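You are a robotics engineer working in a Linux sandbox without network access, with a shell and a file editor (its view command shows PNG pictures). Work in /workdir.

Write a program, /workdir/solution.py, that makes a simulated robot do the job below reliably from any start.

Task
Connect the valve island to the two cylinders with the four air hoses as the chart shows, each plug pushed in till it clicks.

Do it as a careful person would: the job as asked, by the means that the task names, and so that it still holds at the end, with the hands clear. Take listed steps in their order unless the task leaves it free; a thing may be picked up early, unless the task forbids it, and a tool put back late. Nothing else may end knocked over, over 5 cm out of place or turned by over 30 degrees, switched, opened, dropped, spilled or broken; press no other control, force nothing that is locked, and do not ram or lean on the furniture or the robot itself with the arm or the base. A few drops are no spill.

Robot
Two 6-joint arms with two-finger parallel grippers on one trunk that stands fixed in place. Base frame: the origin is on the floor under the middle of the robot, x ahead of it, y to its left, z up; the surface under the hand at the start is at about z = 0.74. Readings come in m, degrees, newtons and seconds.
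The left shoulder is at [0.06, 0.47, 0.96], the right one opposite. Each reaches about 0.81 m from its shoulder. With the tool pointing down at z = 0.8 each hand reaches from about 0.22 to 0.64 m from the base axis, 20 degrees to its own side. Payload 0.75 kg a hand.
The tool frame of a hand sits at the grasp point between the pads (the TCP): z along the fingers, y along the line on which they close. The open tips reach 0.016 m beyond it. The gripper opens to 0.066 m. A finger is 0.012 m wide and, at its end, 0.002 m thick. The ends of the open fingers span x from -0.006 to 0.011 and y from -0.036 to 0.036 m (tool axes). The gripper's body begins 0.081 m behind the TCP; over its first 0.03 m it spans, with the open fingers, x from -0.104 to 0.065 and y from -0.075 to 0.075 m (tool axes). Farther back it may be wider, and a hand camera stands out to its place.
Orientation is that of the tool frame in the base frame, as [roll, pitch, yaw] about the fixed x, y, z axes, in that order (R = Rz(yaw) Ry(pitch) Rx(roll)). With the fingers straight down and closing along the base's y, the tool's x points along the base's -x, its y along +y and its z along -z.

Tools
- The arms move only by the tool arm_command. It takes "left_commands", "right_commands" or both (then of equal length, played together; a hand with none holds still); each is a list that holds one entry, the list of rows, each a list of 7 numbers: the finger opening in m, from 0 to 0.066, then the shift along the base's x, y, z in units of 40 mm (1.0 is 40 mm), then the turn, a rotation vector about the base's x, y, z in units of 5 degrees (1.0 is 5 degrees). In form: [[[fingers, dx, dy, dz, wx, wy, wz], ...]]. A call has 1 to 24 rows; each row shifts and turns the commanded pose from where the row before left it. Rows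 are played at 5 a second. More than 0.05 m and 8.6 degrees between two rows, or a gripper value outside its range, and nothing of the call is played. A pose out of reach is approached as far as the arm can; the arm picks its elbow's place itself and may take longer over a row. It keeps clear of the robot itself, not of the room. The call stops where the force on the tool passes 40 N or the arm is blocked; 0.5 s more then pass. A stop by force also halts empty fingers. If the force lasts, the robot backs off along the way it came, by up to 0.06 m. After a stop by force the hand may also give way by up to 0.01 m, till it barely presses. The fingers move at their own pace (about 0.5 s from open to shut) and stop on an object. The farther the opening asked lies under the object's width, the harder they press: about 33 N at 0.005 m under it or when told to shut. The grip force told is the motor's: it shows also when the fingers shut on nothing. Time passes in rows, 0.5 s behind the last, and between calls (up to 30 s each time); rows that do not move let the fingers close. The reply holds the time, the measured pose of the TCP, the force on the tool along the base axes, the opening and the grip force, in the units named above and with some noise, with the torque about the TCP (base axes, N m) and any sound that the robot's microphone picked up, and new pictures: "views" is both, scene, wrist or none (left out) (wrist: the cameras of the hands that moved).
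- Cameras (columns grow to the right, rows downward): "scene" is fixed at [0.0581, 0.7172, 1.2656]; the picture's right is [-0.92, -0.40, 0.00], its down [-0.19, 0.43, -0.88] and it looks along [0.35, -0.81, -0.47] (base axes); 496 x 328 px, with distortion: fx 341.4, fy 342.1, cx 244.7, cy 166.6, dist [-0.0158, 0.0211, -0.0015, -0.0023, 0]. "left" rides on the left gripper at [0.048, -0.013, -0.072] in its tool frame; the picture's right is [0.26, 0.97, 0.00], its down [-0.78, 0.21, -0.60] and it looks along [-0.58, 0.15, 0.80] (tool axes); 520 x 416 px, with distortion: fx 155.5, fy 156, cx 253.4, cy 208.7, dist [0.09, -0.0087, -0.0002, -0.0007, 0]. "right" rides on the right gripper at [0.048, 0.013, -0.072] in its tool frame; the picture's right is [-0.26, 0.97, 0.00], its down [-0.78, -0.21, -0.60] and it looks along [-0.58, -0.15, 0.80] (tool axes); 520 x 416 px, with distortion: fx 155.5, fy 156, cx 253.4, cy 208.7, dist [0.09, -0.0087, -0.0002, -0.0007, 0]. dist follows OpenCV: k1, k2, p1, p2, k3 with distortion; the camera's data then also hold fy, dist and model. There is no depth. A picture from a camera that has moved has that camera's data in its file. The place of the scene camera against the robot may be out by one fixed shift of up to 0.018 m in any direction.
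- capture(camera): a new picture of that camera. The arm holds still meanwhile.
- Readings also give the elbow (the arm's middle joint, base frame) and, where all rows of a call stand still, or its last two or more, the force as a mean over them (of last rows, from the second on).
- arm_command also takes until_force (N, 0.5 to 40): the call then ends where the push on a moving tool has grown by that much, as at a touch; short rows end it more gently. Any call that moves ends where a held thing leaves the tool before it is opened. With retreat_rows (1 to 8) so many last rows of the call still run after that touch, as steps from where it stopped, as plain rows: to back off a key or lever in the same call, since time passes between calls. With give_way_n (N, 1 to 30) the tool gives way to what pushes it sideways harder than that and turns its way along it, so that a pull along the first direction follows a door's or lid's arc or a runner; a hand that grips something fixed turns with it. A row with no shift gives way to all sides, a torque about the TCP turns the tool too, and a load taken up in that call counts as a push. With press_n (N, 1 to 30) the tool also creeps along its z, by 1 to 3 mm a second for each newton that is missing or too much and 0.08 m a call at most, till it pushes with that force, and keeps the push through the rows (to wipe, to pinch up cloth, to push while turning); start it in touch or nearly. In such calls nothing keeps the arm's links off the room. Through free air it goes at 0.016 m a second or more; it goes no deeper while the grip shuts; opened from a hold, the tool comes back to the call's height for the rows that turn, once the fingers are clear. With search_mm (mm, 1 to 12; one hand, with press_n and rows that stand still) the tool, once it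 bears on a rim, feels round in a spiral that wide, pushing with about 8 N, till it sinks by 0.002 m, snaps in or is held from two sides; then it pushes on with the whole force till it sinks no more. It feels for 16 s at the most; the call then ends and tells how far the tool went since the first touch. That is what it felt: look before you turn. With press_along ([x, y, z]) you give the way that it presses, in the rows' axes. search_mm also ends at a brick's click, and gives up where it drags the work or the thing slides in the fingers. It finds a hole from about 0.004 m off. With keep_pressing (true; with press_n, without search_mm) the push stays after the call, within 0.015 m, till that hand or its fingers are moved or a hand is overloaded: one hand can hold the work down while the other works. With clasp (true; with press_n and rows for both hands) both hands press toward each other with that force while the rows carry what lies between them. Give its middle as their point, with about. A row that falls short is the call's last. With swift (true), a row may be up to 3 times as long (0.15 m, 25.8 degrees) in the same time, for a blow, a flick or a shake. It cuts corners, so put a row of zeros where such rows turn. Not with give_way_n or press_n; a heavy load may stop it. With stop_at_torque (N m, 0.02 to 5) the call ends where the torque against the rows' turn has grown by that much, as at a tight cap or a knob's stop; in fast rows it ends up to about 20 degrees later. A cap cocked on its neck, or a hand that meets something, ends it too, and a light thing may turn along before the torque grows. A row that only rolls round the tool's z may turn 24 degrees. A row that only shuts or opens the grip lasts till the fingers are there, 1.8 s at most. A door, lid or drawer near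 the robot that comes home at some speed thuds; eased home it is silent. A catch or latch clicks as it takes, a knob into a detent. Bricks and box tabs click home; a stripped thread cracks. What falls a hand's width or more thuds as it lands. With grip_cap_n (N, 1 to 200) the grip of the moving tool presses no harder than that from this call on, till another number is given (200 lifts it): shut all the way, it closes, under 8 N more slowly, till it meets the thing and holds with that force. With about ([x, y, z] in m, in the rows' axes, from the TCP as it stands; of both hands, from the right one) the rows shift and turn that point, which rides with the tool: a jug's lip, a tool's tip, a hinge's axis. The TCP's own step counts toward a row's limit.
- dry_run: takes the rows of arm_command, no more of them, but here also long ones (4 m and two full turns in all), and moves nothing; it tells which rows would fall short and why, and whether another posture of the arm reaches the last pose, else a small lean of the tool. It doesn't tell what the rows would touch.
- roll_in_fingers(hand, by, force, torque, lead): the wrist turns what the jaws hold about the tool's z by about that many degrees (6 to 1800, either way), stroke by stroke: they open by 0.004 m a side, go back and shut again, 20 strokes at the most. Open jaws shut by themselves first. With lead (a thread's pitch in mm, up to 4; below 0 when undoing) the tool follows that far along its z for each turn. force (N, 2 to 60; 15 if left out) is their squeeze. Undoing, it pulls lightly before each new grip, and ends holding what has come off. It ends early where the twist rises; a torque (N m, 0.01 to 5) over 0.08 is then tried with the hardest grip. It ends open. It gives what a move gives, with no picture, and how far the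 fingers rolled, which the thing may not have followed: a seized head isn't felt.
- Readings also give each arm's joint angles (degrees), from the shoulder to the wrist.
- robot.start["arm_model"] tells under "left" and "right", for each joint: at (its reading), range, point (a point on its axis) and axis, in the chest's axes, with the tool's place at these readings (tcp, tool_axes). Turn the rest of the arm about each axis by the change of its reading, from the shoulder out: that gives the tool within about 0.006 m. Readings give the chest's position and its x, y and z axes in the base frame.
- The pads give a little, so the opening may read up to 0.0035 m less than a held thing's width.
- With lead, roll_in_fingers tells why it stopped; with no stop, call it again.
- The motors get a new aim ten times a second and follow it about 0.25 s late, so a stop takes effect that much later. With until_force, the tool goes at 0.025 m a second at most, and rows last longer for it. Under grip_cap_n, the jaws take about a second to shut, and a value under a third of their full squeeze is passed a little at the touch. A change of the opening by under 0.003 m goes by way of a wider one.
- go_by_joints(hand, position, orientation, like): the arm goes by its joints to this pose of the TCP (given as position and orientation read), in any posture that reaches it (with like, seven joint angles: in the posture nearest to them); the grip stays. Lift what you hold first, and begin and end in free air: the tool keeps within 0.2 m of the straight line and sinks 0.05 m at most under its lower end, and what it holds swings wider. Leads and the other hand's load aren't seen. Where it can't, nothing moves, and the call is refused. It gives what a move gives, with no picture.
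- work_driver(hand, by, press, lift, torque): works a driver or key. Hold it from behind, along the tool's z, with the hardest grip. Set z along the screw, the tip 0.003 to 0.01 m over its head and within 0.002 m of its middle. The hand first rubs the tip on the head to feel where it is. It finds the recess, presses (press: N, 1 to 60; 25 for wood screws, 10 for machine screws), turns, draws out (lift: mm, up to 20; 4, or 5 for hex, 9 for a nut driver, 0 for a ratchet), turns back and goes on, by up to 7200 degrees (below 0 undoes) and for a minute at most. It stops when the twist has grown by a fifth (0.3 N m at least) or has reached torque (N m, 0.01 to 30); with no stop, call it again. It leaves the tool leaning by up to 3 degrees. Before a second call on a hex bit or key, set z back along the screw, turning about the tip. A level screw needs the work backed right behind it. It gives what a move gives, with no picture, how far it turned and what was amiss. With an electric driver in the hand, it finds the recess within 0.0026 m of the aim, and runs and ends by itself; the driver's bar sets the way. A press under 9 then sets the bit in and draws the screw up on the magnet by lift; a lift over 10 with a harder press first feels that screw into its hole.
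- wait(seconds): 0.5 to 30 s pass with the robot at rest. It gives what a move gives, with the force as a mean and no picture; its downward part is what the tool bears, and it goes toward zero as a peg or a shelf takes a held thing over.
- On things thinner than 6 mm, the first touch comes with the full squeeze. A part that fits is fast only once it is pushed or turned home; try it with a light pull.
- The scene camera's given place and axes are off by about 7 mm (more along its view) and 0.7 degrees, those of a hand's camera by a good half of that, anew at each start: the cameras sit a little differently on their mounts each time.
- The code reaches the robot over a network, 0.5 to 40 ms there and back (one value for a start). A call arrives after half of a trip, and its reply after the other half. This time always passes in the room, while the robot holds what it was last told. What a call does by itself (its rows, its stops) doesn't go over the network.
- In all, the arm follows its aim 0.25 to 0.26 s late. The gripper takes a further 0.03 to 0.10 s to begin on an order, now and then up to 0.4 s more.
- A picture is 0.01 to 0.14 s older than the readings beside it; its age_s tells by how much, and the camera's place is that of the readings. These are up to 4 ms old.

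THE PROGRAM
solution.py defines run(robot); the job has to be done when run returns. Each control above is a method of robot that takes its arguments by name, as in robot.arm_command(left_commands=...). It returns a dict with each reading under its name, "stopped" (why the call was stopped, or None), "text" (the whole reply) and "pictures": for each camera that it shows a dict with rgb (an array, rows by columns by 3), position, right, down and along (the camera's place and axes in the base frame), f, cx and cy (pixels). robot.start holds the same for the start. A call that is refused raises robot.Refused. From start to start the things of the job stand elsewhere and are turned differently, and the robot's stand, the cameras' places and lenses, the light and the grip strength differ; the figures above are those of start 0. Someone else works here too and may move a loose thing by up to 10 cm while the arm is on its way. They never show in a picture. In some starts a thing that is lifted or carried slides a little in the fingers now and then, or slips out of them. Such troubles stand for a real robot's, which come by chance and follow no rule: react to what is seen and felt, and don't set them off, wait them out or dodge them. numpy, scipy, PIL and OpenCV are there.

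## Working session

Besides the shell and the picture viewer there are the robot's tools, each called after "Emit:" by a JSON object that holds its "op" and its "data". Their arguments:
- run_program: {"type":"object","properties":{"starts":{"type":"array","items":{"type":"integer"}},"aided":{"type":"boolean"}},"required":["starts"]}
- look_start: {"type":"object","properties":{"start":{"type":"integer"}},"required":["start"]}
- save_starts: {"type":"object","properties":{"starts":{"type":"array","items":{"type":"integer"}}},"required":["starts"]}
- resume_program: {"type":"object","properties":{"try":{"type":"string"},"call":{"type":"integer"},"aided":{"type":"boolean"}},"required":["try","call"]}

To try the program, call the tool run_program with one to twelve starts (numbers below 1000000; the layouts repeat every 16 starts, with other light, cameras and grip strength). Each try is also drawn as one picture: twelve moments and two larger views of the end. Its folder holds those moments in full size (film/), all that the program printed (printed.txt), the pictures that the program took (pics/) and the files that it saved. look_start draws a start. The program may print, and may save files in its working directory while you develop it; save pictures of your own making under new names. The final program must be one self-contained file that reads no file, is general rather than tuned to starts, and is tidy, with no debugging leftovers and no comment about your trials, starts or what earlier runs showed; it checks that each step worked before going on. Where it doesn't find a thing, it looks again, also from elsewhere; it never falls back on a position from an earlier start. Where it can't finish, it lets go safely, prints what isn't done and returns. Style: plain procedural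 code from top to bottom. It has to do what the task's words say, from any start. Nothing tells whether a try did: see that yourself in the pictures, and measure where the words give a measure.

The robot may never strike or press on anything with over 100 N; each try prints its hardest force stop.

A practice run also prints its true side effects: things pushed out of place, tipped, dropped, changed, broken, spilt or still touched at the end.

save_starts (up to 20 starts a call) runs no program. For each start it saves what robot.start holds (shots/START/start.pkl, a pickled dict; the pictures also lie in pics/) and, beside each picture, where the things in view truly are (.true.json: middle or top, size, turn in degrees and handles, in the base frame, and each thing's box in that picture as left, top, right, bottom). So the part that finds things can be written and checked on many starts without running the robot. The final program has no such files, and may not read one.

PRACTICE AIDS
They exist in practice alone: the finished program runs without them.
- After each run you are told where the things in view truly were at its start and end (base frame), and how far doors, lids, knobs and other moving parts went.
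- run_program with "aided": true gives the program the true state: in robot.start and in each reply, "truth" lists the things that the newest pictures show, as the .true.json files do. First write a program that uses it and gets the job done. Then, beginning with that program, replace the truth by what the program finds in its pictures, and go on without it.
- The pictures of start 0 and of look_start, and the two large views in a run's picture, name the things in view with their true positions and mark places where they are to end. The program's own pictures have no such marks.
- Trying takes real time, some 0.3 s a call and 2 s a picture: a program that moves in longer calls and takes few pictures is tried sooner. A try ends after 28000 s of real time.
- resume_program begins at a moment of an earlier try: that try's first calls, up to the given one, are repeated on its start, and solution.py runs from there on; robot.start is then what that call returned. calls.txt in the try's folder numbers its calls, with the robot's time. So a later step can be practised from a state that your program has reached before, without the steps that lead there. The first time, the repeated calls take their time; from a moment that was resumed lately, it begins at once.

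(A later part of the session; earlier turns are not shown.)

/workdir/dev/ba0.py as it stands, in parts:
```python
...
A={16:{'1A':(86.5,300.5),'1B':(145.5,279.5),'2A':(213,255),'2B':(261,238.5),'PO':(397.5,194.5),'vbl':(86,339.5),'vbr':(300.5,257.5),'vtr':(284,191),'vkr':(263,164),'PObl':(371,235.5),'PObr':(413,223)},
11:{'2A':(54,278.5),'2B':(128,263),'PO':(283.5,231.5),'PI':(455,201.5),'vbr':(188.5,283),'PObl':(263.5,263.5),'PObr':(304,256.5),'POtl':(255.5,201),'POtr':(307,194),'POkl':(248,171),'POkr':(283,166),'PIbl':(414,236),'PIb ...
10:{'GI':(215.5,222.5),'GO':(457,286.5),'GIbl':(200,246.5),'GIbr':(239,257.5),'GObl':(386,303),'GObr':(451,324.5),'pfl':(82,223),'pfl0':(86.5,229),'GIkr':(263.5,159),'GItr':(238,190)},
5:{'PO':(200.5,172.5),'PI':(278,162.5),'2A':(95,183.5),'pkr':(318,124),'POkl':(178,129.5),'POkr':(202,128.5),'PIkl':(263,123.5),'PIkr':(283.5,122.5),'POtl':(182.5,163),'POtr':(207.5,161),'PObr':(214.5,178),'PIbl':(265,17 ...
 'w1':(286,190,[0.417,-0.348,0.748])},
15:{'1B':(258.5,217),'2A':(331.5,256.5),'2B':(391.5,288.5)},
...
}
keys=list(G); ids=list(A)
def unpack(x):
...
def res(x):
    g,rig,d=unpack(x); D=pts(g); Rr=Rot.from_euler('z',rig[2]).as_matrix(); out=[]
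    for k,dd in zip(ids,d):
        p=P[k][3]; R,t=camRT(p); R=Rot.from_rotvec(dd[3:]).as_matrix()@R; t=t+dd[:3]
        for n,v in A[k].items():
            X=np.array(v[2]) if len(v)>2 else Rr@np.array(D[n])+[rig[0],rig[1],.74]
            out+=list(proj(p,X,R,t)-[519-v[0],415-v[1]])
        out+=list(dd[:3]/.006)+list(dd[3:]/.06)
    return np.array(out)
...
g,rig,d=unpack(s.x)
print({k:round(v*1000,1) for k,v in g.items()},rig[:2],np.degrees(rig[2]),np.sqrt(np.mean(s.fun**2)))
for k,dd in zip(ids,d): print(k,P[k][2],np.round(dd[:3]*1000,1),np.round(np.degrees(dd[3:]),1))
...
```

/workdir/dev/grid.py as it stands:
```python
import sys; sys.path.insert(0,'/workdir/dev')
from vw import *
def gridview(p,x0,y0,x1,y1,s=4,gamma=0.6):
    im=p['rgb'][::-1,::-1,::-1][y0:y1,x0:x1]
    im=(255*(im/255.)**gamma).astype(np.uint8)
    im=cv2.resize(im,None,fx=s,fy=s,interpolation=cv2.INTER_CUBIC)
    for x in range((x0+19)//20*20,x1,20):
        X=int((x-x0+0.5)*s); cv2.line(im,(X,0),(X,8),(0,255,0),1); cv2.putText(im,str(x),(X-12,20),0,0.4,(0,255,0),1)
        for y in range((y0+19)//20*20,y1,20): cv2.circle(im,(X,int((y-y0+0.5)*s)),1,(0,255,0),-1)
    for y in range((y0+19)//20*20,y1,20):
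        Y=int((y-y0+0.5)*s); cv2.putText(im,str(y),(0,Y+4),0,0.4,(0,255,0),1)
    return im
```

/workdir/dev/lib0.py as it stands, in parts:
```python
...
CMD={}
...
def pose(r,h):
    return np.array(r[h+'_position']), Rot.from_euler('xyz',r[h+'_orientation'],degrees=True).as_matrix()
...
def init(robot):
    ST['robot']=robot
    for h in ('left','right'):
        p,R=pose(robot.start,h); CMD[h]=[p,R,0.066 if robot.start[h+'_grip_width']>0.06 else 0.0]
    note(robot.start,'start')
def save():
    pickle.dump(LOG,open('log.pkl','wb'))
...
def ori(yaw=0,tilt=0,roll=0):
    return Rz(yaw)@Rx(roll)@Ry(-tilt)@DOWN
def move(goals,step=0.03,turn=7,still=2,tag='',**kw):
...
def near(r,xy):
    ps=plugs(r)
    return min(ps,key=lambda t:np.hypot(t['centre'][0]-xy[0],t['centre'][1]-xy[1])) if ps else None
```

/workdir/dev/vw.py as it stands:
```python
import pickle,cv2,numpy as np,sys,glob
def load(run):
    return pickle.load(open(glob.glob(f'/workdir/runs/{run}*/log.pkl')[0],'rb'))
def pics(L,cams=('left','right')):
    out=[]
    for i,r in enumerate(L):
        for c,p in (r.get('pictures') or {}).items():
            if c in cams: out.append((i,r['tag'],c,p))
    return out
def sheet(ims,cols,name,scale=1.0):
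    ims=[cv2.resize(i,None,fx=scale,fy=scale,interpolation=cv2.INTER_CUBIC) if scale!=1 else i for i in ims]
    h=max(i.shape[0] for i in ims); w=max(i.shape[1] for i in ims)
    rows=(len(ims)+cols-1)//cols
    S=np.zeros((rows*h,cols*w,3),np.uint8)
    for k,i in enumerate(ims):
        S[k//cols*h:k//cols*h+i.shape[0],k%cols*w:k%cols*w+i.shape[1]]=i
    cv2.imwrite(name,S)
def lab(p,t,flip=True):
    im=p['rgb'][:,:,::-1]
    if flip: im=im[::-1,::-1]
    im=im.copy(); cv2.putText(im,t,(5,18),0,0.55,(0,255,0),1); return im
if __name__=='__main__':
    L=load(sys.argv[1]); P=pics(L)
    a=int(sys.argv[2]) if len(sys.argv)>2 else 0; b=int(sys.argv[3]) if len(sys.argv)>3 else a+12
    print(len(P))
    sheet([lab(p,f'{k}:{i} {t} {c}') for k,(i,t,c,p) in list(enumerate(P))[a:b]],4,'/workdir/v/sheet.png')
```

View /workdir/v/sheet.png

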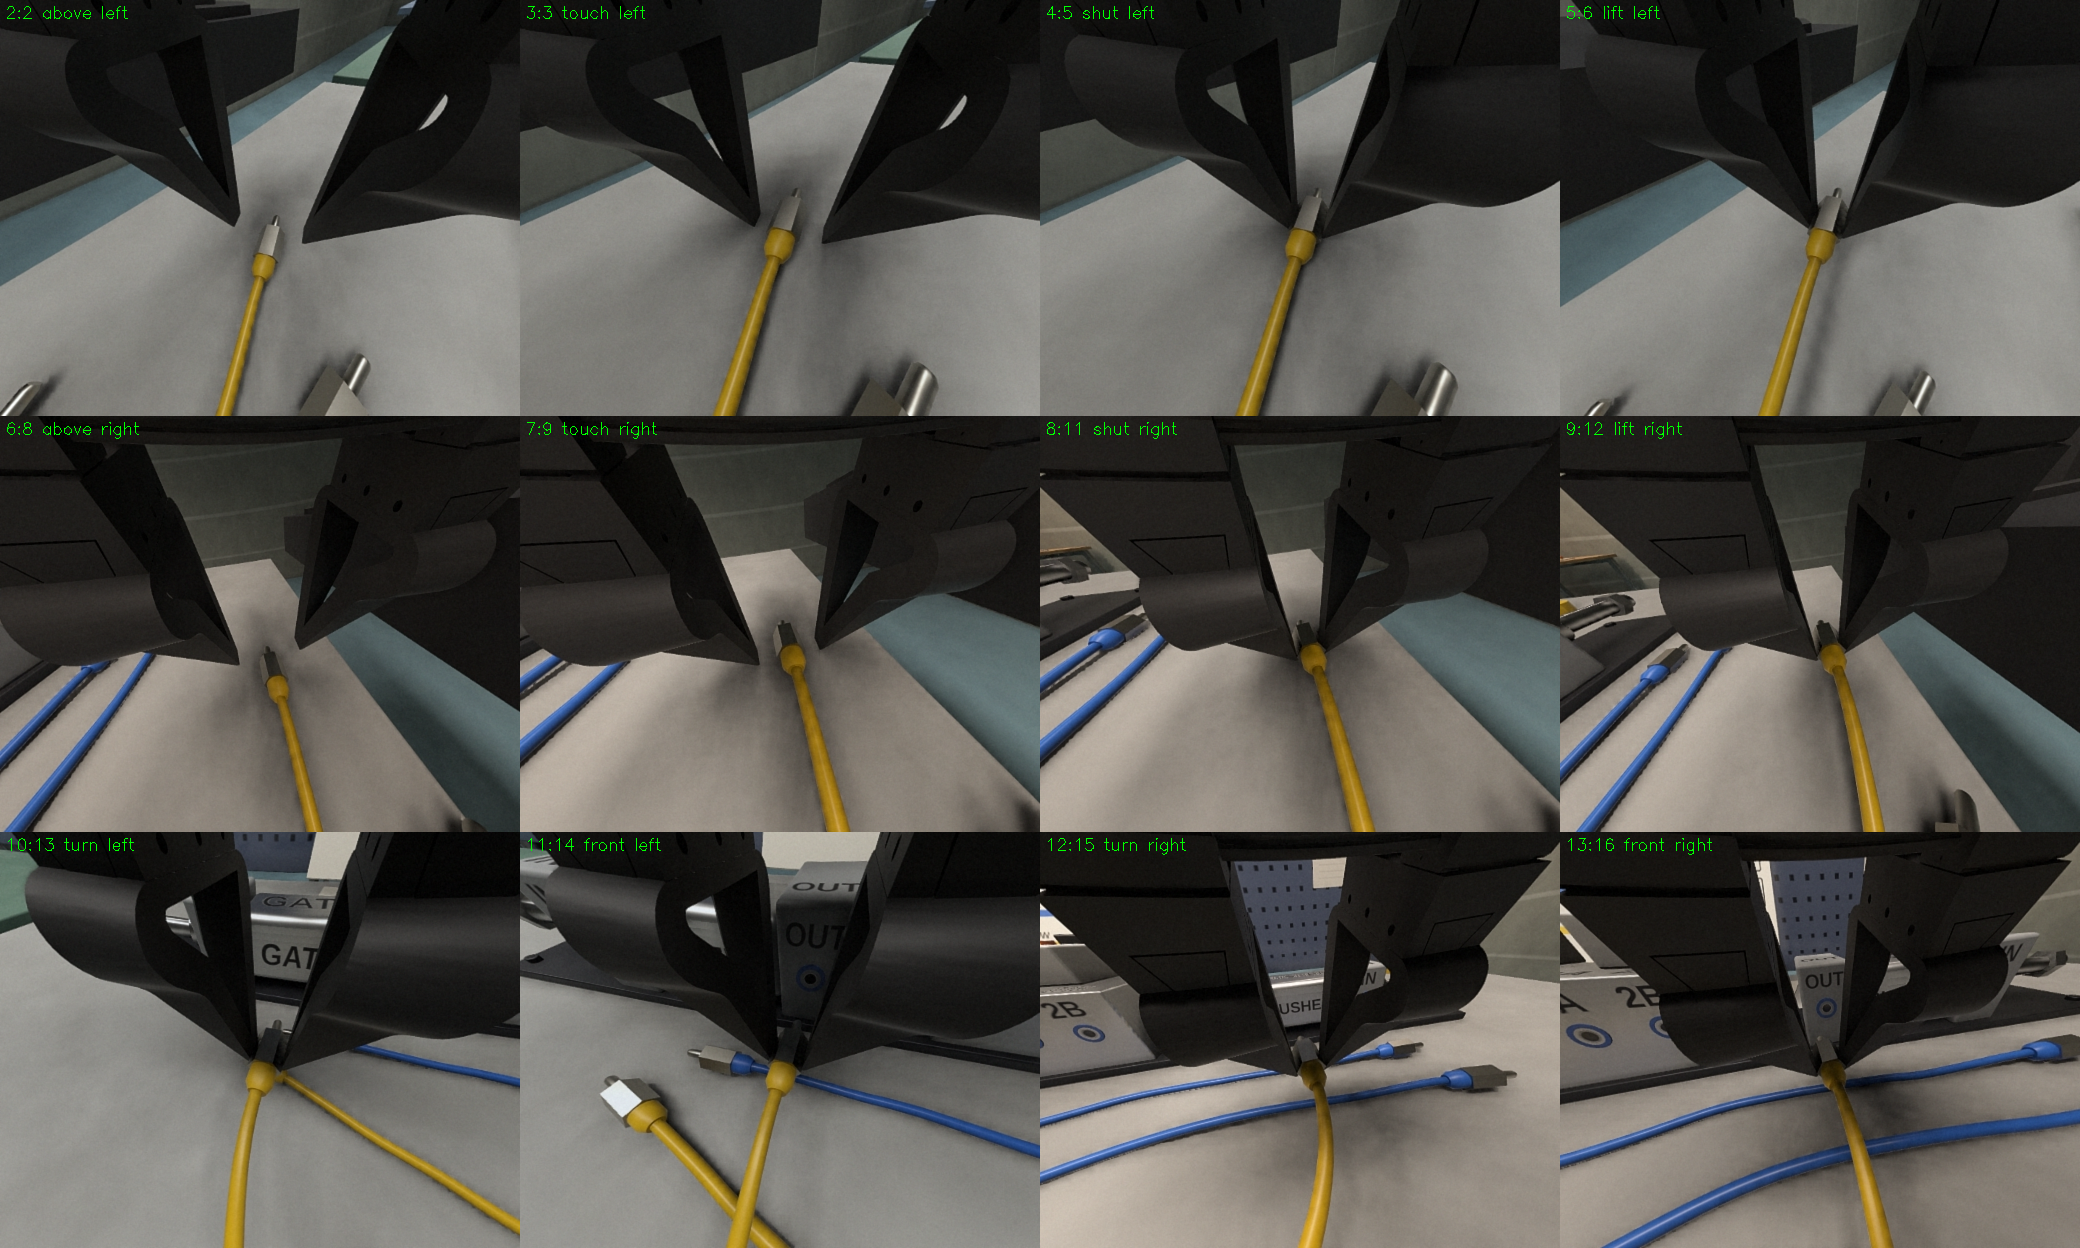

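View /workdir/runs/004_start0/film.png

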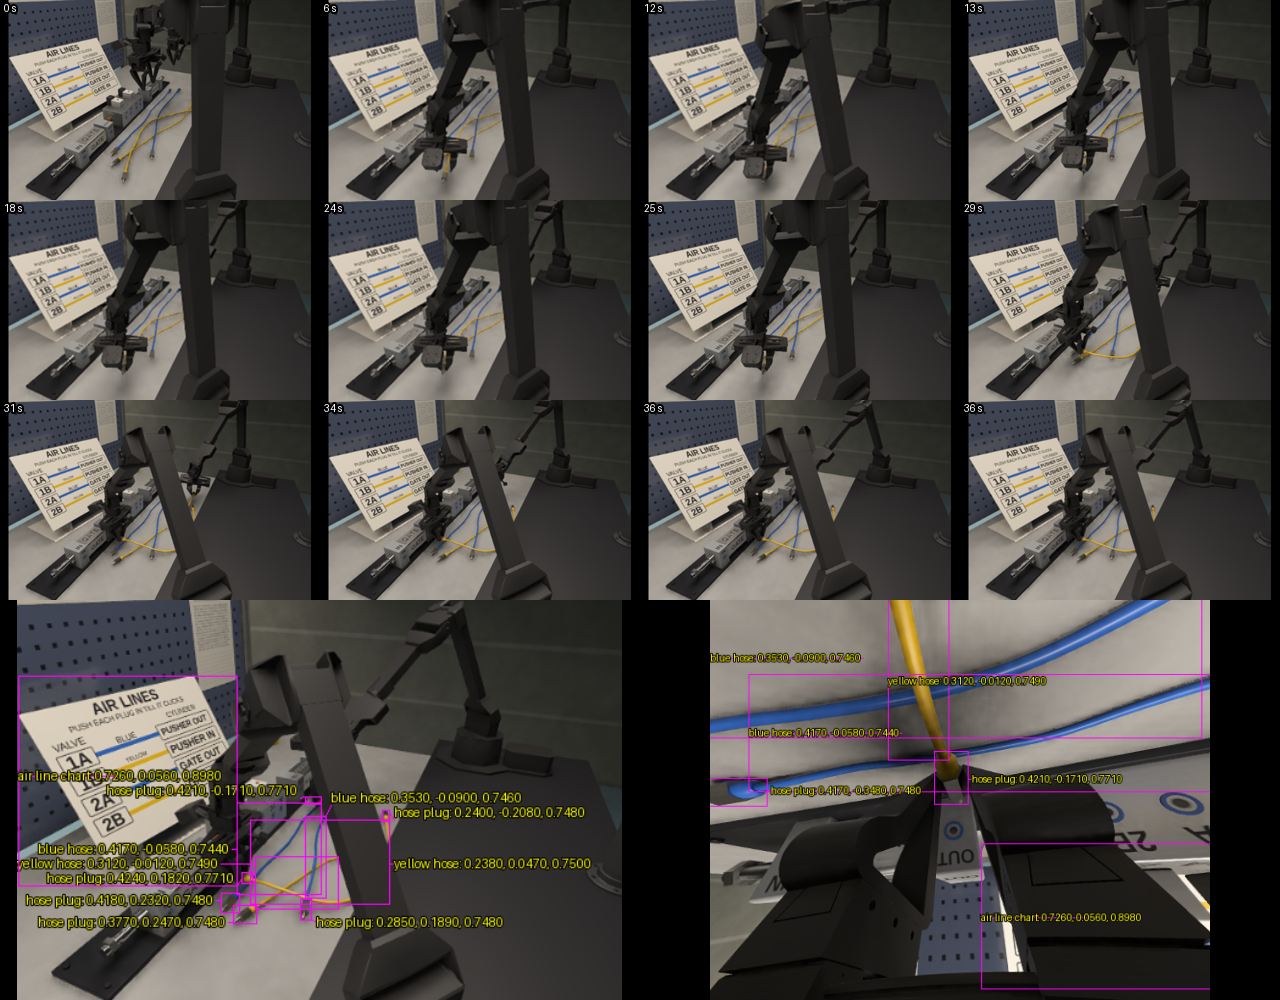

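```bash
cd /workdir; python3 -c "
import sys; sys.path.insert(0,'dev')
from grid import *
L=load('003'); P=pics(L)
cv2.imwrite('v/a.png',np.vstack([np.hstack([gridview(P[7][3],130,170,450,360,3),gridview(P[8][3],130,170,450,360,3)]),np.hstack([gridview(P[9][3],120,170,480,360,3)[:,:960],gridview(P[12][3],60,150,380,340,3)])]))
L=load('004'); P=pics(L)
cv2.imwrite('v/b.png',np.hstack([gridview(P[k][3],x,120,x+80,290,6) for k,x in ((4,220),(11,220),(9,230),(13,230))]))
"
```

```text
(no output)
```

View /workdir/v/a.png

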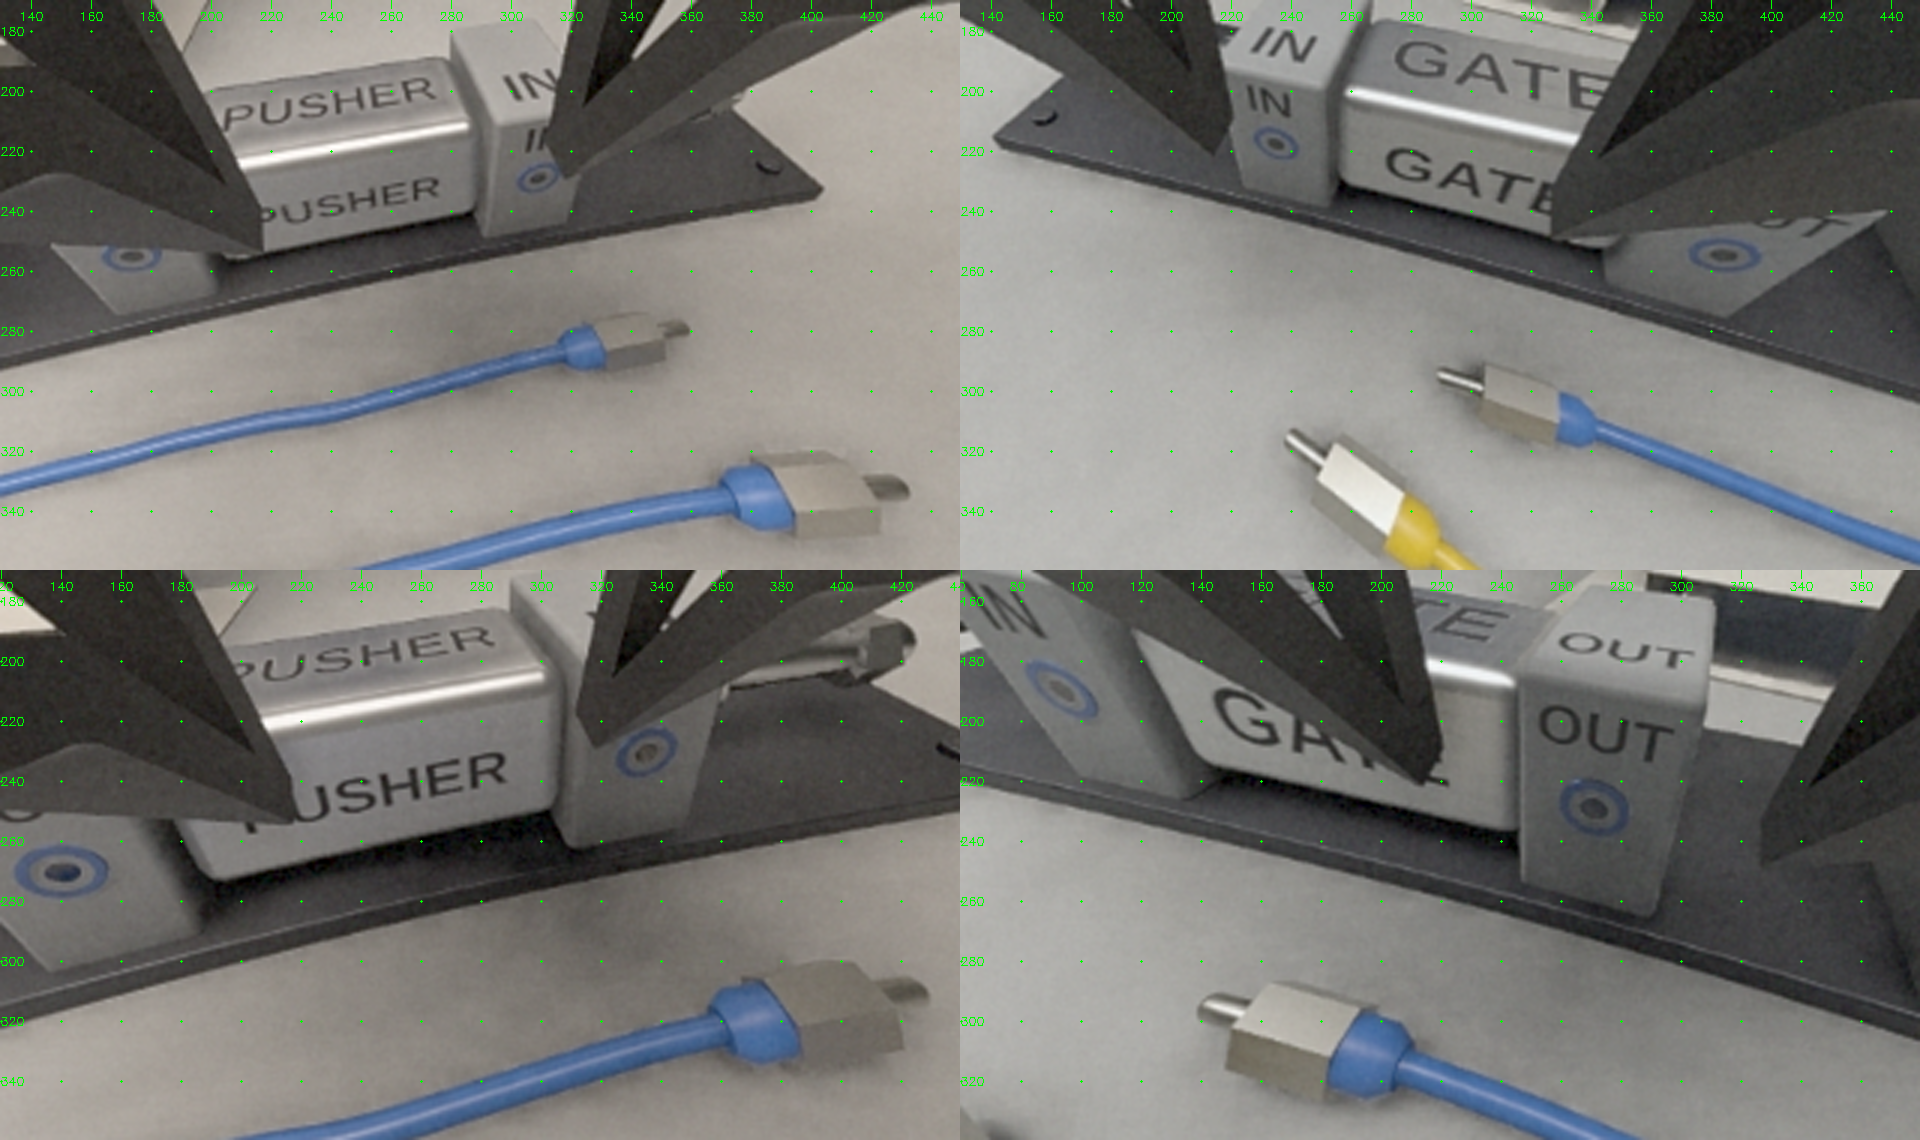

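View /workdir/v/b.png

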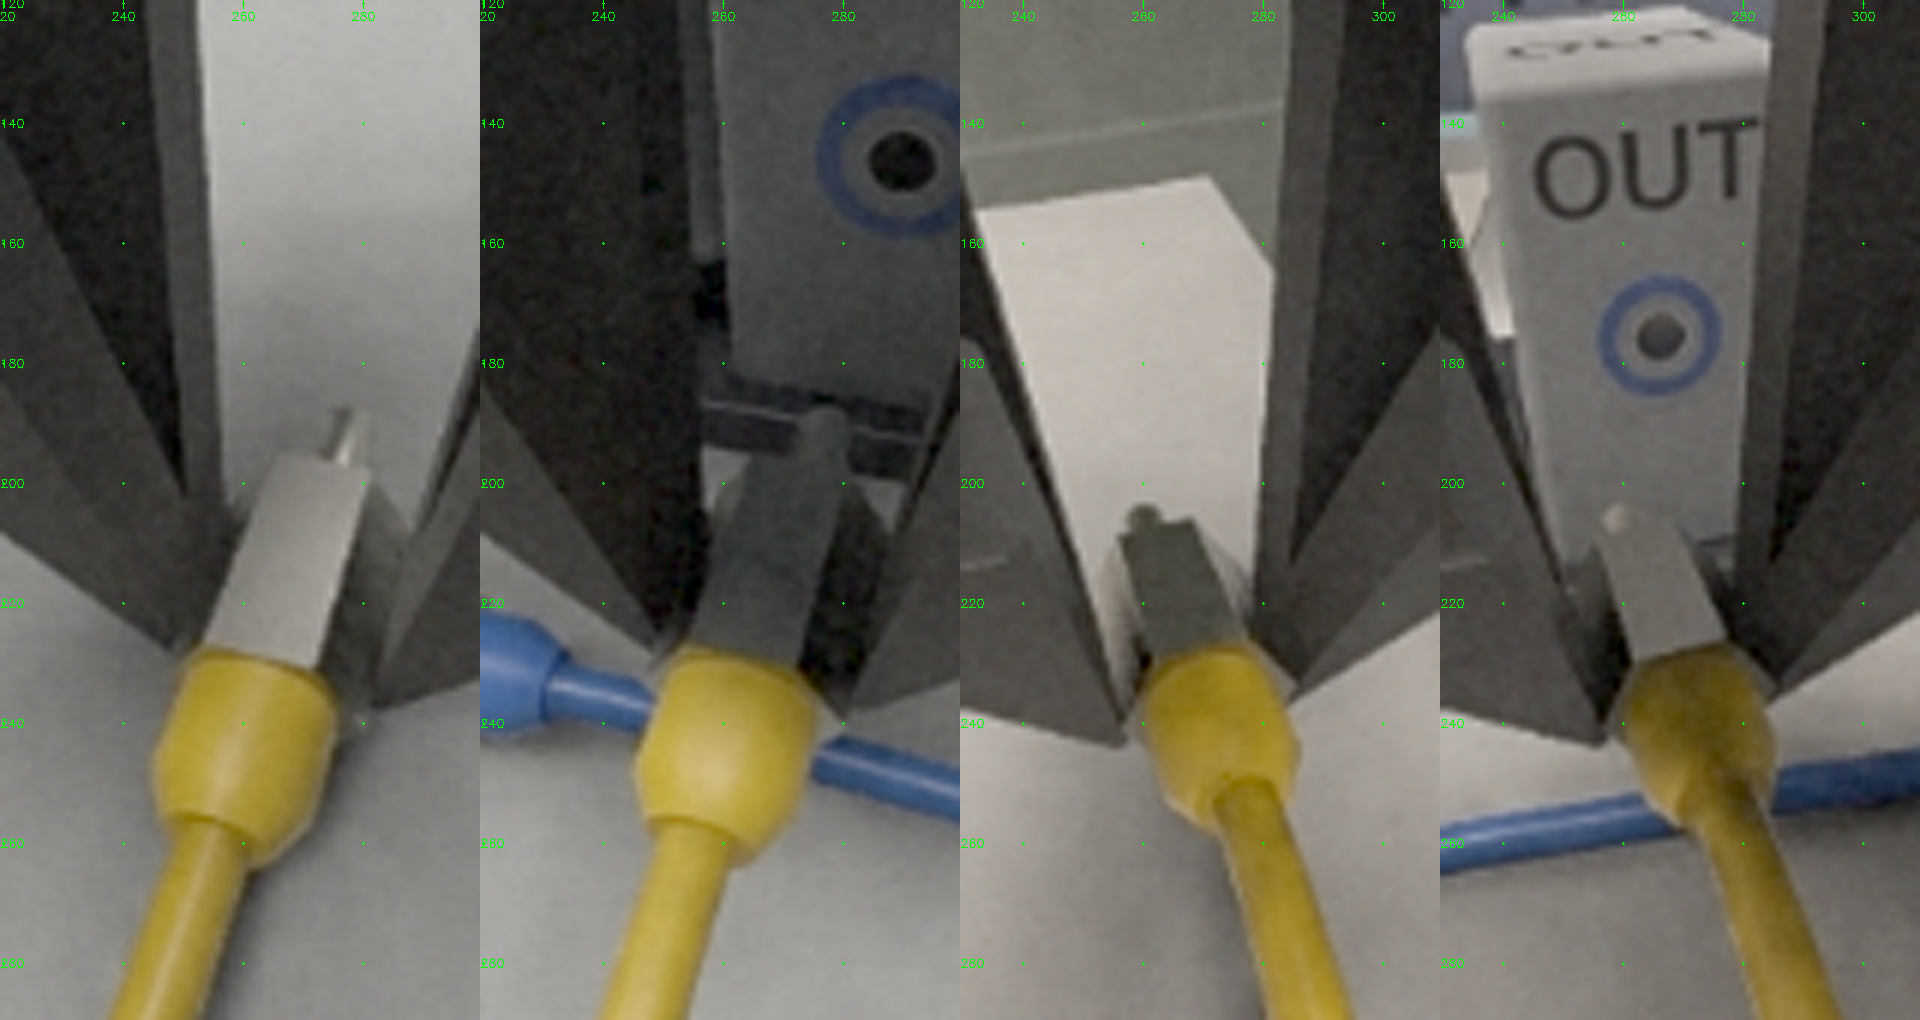

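```bash
cd /workdir; python3 - <<'EOF'
s=open('dev/ba0.py').read()
s=s.replace("keys=list(G)","""def pl(c,yaw,s): return [c[0]-s*np.sin(np.radians(yaw)),c[1]+s*np.cos(np.radians(yaw)),.748]
b1=(.417,-.348);b2=(.37,-.377);b3=(.418,.232);y1=(.384,.274)
A[5].pop('w1'); A[5]['w1']=(296,188.5,pl(b1,180,.024)); A[5]['w2']=(293.5,209,pl(b2,171,-.024))
A[7]={'PO':(173.5,255),'PI':(309,229.5),'pfr':(404,232),'PObl':(169,274.5),'PIbl':(291,248.5),'PIbr':(319,243),'a':(357.5,279.5,pl(b1,180,.024)),'b':(317.5,287,pl(b1,180,-.024)),'c':(429,332,pl(b2,171,.024)),'d':(374,336.5,pl(b2,171,-.024))}
A[8]={'GI':(235,217.5),'GO':(384.5,255),'pfl':(141,215),'GIbl':(224,232),'GIbr':(251,238.5),'GObr':(385,275),'a':(290,295,pl(b3,0,.024)),'b':(340.5,312.5,pl(b3,0,-.024)),'c':(240,315,pl(y1,-14,.024)),'d':(287,352,pl(y1,-14,-.024))}
A[9]={'PO':(140,270.5),'PI':(335,230),'PObl':(136,303),'PObr':(186,290),'PIbl':(311,262.5),'PIbr':(348,255),'a':(424,310,pl(b1,180,.024)),'b':(361,320,pl(b1,180,-.024))}
A[12].update({'a':(144,296.5,pl(b3,0,.024)),'b':(208,312,pl(b3,0,-.024)),'GObl':(246,253),'GObr':(291,265),'GIbr':(134,226),'GOtl':(246,187),'GOtr':(309,195)})
keys=list(G)""")
s=s.replace("R=Rot.from_rotvec(dd[3:]).as_matrix()@R; t=t+dd[:3]","Q=Rot.from_rotvec(dd[3:]).as_matrix(); tcp=np.array(L[P[k][0]][P[k][2]+'_position']); R=Q@R; t=Q@(t-tcp)+tcp+dd[:3]")
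s=s.replace("dd[:3]/.006","dd[:3]/.004")
s=s.replace("round(v*1000,1)","round(float(v)*1000,1)")
open('dev/ba1.py','w').write(s)
EOF
python3 dev/ba1.py
```

```text
{'a1': 25.9, 'a2': 66.0, 'c1': 180.1, 'c2': 331.0, 'zv': 47.5, 'zc': 46.7, 'xc': 1.1, 'wv': 93.6, 'hv': 82.1, 'dv': 87.8, 'wc': 18.9, 'hc': 79.6, 'dc': 64.9, 'zp': 10.6, 'xp': -3.4, 'lp': 468.5, 'dp': 110.5} [ 4.64580659e-01 -1.04030143e-04] 0.055590024973650384 0.9261687225346608
16 right [-5.9  9.6  6.2] [-0.7 -1.1  3.2]
11 right [-3.3  8.7  6.3] [-0.9 -0.9  3.3]
10 left [ 4.6 10.5 -9.2] [0.7 2.1 1.1]
5 right [0.6 0.5 0.8] [-1.9 -2.7  2.2]
15 left [ 6.5  7.7 -9.3] [ 1.9 -0.1  1.7]
12 left [ 6.  10.4 -8.6] [1.  3.8 0.7]
14 left [  8.5   9.6 -10.7] [-0.2  0.4 -0.4]
17 right [-2.1  9.7  4.8] [-0.1  1.6  3.5]
13 left [ 7.3  9.4 -9.5] [0.9 6.  2.1]
7 right [1.5 7.2 6.1] [-1.9 -0.6  2.6]
8 left [ 3.3  6.5 -7. ] [0.6 2.8 0.8]
9 right [-1.4  8.7  5.8] [-1.3 -0.   3.4]
```

```bash
cd /workdir; cat >> dev/lib0.py <<'EOF'
def tip_of(t):
    y=np.radians(t['yaw']); e=np.radians(90-t['tilt'])
    a=np.array([-np.sin(y)*np.cos(e),np.cos(y)*np.cos(e),np.sin(e)])
    return np.array(t['centre'])+0.024*a,a
def extra(r):
    return [l for l in r['text'].split('\n') if not l.startswith(('left_','right_','chest','time_s','left joints','right joints'))]
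EOF
cat > dev/e3.py <<'EOF'
def run(robot):
    init(robot)
    h='left'
    try:
        CMD[h]=[np.array([0.43,0.175,0.785]),ori(0,0),0.0]
        port=np.array([0.4657,0.180,0.7867])
        r=move({h:(None,ori(0,-6),None)},tag='level',views='wrist')
        for i in range(5):
            t=near(r,pose(r,h)[0]); tip,a=tip_of(t); e=port-[0.008,0,0]-tip
            print('tip',np.round(tip,4),t['yaw'],t['tilt'],'e',np.round(e*1000,1))
            if np.abs(e[1:]).max()<0.0008: break
            r=move({h:(CMD[h][0]+e,None,None)},tag='servo',views='wrist')
        for i in range(10):
            r=move({h:(CMD[h][0]+[0.005,0,0],None,None)},step=0.0025,tag='push',views='wrist')
            t=near(r,pose(r,h)[0]); tip,a=tip_of(t)
            print('   tip',np.round((tip-port)*1000,1),t['yaw'],t['tilt'],pose(r,h)[0],r[h+'_mean force'],extra(r))
    finally:
        save()
EOF
cat dev/lib0.py dev/e3.py > solution.py
```

```text
(no output)
```

Emit:
{"op": "resume_program", "data": {"try": "runs/004_start0", "call": 14, "aided": true}}

```text
start 0: the program crashed; ended at 45 s after 11 calls; force stops 2, the hardest at 40 N; side effects: yellow hose a is still touched; yellow hose b is still touched; picture: runs/005_start0/film.png
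truly, at the start (base frame, m): blue hose middle [0.417, -0.058, 0.744]; hose plug middle [0.418, 0.232, 0.748], turned 0.0 degrees; hose plug middle [0.417, -0.348, 0.748], turned 180.0 degrees; yellow hose middle [0.346, 0.045, 0.748]; hose plug middle [0.324, 0.318, 0.748], turned 20.0 degrees; hose plug middle [0.222, -0.194, 0.748], turned 133.0 degrees; blue hose middle [0.355, -0.09, 0.746]; hose plug middle [0.286, 0.19, 0.748], turned 21.0 degrees; hose plug middle [0.37, -0.377, 0.748], turned 171.0 degrees; yellow hose middle [0.301, -0.003, 0.744]; hose plug middle [0.384, 0.274, 0.748], turned -14.0 degrees; hose plug middle [0.26, -0.285, 0.748], turned -177.0 degrees; air line chart middle [0.726, 0.056, 0.898], turned -97.0 degrees
truly, at the end (base frame, m): blue hose middle [0.417, -0.058, 0.744]; hose plug middle [0.418, 0.232, 0.748], turned 0.0 degrees; hose plug middle [0.417, -0.348, 0.748], turned 180.0 degrees; yellow hose middle [0.245, 0.045, 0.759]; hose plug middle [0.433, 0.18, 0.786], turned -91.0 degrees; hose plug middle [0.24, -0.208, 0.748], turned -159.0 degrees; blue hose middle [0.354, -0.09, 0.746]; hose plug middle [0.285, 0.19, 0.748], turned 19.0 degrees; hose plug middle [0.37, -0.377, 0.748], turned 171.0 degrees; yellow hose middle [0.3, -0.008, 0.752]; hose plug middle [0.383, 0.268, 0.748], turned -19.0 degrees; hose plug middle [0.261, -0.288, 0.786], turned -174.0 degrees; air line chart middle [0.726, 0.056, 0.898], turned -97.0 degrees
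5.5   2.   -7.6] rot [ 1.2  1.9 -0.1] F [-22.5, 14.3, 9.8] w 0.0165 q [36.2, 42.4, 0.0, 78.7, 4.1, 66.1, 34.2] 
   tip [-8.3  0.   0.7] -90.0 77 [0.4382 0.177  0.7885] [-22.53, 14.07, 8.61] []
push left t 39.9 cmd [0.4587 0.175  0.7961] err mm [-21.4   1.8  -7. ] rot [ 1.8  3.  -0.4] F [0.5, -0.1, 3.7] w 0.0165 q [36.2, 43.0, 0.0, 77.5, 4.1, 67.9, 34.0] stopped in row 5 (left hand): the force on the tool passed its limit at 40 N (the readings are from after the stop); the commanded pose is now the measured one
   tip [-9.4  0.   2.1] -90.0 76 [0.4373 0.1768 0.7891] [-31.6, 19.96, 15.05] ['stops so far: 1, the hardest at 40 N', 'stopped in row 5 (left hand): the force on the tool passed its limit at 40 N (the readings are from after the stop); the commanded pose is now the measured one']
push left t 41.4 cmd [0.4637 0.175  0.7961] err mm [-25.8   1.6  -5.7] rot [ 2.   3.2 -0.4] F [-12.4, 8.5, 2.1] w 0.0165 q [36.2, 43.2, 0.0, 76.9, 4.1, 68.6, 34.1] 
   tip [-8.5 -1.   3.5] -90.0 75 [0.4379 0.1766 0.7904] [-12.41, 7.98, 2.24] ['stops so far: 1, the hardest at 40 N']
push left t 42.9 cmd [0.4687 0.175  0.7961] err mm [-30.9   1.5  -5.4] rot [ 2.5  4.  -0.5] F [-22.6, 13.3, 8.7] w 0.0165 q [36.2, 43.8, 0.0, 75.8, 4.1, 70.0, 34.0] 
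   tip [-8.5 -1.   4.5] -90.0 75 [0.4378 0.1765 0.7907] [-21.69, 14.02, 8.14] ['stops so far: 1, the hardest at 40 N']
push left t 44.4 cmd [0.4737 0.175  0.7961] err mm [-35.8   1.5  -5.1] rot [ 2.9  4.8 -0.7] F [-29.8, 19.2, 12.3] w 0.0164 q [36.2, 44.4, 0.0, 74.7, 4.1, 71.5, 33.9] 
   tip [-9.6 -1.4  4.9] -91.0 74 [0.4379 0.1765 0.791 ] [-29.56, 18.68, 12.24] ['stops so far: 1, the hardest at 40 N']
push left t 45.4 cmd [0.4787 0.175  0.7961] err mm [-41.5   1.2  -4.6] rot [ 3.3  5.4 -0.9] F [1.5, -1.2, 6.0] w 0.0165 q [36.2, 44.8, 0.0, 74.0, 4.2, 72.6, 33.8] stopped in row 3 (left hand): the force on the tool passed its limit at 40 N (the readings are from after the stop); the commanded pose is now the measured one
Traceback (most recent call last):
  File "solution.py", line 76, in run
    print('   tip',np.round((tip-port)*1000,1),t['yaw'],t['tilt'],pose(r,h)[0],r[h+'_mean force'],extra(r))
                                                                               ~^^^^^^^^^^^^^^^^^
KeyError: 'left_mean force'
```

```bash
cd /workdir; head -c 2200 runs/005_start0/printed.txt; python3 -c "
import sys; sys.path.insert(0,'dev')
from grid import *
L=load('005'); P=pics(L); print([(k,p[1],p[2]) for k,p in enumerate(P)])
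cv2.imwrite('v/b.png',np.hstack([gridview(P[k][3],220,120,320,290,5) for k in (1,3,5,7)]))
"
```

```text
level left t 32.0 cmd [0.43  0.175 0.785] err mm [-4.5  3.6 -6.8] rot [ 0.4  0.4 -0.5] F [-6.8, 5.8, 1.6] w 0.0165 q [37.1, 40.6, 0.0, 84.4, 4.1, 60.5, 34.3] 
tip [0.4455 0.182  0.777 ] -90.0 78 e [12.2 -2.   9.7]
servo left t 33.2 cmd [0.4422 0.173  0.7947] err mm [-5.2  3.2 -7. ] rot [ 0.3  0.6 -0.3] F [-7.6, 5.5, 1.8] w 0.0165 q [36.4, 41.4, 0.0, 80.8, 4.1, 63.4, 34.1] 
tip [0.4565 0.179  0.786 ] -90.0 78 e [1.2 1.  0.7]
servo left t 34.3 cmd [0.4434 0.174  0.7954] err mm [-5.9  1.9 -7.3] rot [ 0.3  0.6 -0.3] F [-8.1, 5.3, 0.7] w 0.0165 q [36.4, 41.4, 0.0, 80.6, 4.1, 63.6, 34.0] 
tip [0.4575 0.179  0.786 ] -90.0 78 e [0.2 1.  0.7]
servo left t 35.4 cmd [0.4437 0.175  0.7961] err mm [-5.3  1.9 -7.8] rot [ 0.3  0.6 -0.3] F [-6.2, 4.3, 0.8] w 0.0165 q [36.2, 41.4, 0.0, 80.5, 4.1, 63.7, 33.8] 
tip [0.4585 0.18   0.787 ] -90.0 78 e [-0.8  0.  -0.3]
push left t 37.0 cmd [0.4487 0.175  0.7961] err mm [-10.4   2.   -7.8] rot [0.7 1.2 0. ] F [-14.0, 9.0, 4.2] w 0.0165 q [36.2, 41.9, 0.0, 79.7, 4.1, 64.7, 34.3] 
   tip [-7.3  0.   0.7] -90.0 77 [0.4383 0.177  0.7883] [-14.29, 8.69, 4.19] []
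push left t 38.5 cmd [0.4537 0.175  0.7961] err mm [-15.5   2.   -7.6] rot [ 1.2  1.9 -0.1] F [-22.5, 14.3, 9.8] w 0.0165 q [36.2, 42.4, 0.0, 78.7, 4.1, 66.1, 34.2] 
   tip [-8.3  0.   0.7] -90.0 77 [0.4382 0.177  0.7885] [-22.53, 14.07, 8.61] []
push left t 39.9 cmd [0.4587 0.175  0.7961] err mm [-21.4   1.8  -7. ] rot [ 1.8  3.  -0.4] F [0.5, -0.1, 3.7] w 0.0165 q [36.2, 43.0, 0.0, 77.5, 4.1, 67.9, 34.0] stopped in row 5 (left hand): the force on the tool passed its limit at 40 N (the readings are from after the stop); the commanded pose is now the measured one
   tip [-9.4  0.   2.1] -90.0 76 [0.4373 0.1768 0.7891] [-31.6, 19.96, 15.05] ['stops so far: 1, the hardest at 40 N', 'stopped in row 5 (left hand): the force on the tool passed its limit at 40 N (the readings are from after the stop); the commanded pose is now the measured one']
push left t 41.4 cmd [0.4637 0.175  0.7961] err mm [-25.8   1.6  -5.7] rot [ 2.   3.2 -0.4] F [-12.4, 8.5, 2.1] w 0.0165 q [36.2, 43.2, 0.0, 76.9, 4.1, 68.6, 34.1] 
   tip [-8.5 -1.   3.5] -90.0 75 [0.4379 0.1766 0.7904] [-12.41, 7.98, 2.24] ['sto[(0, 'start', 'left'), (1, 'level', 'left'), (2, 'servo', 'left'), (3, 'servo', 'left'), (4, 'servo', 'left'), (5, 'push', 'left'), (6, 'push', 'left'), (7, 'push', 'left'), (8, 'push', 'left'), (9, 'push', 'left'), (10, 'push', 'left'), (11, 'push', 'left')]
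```

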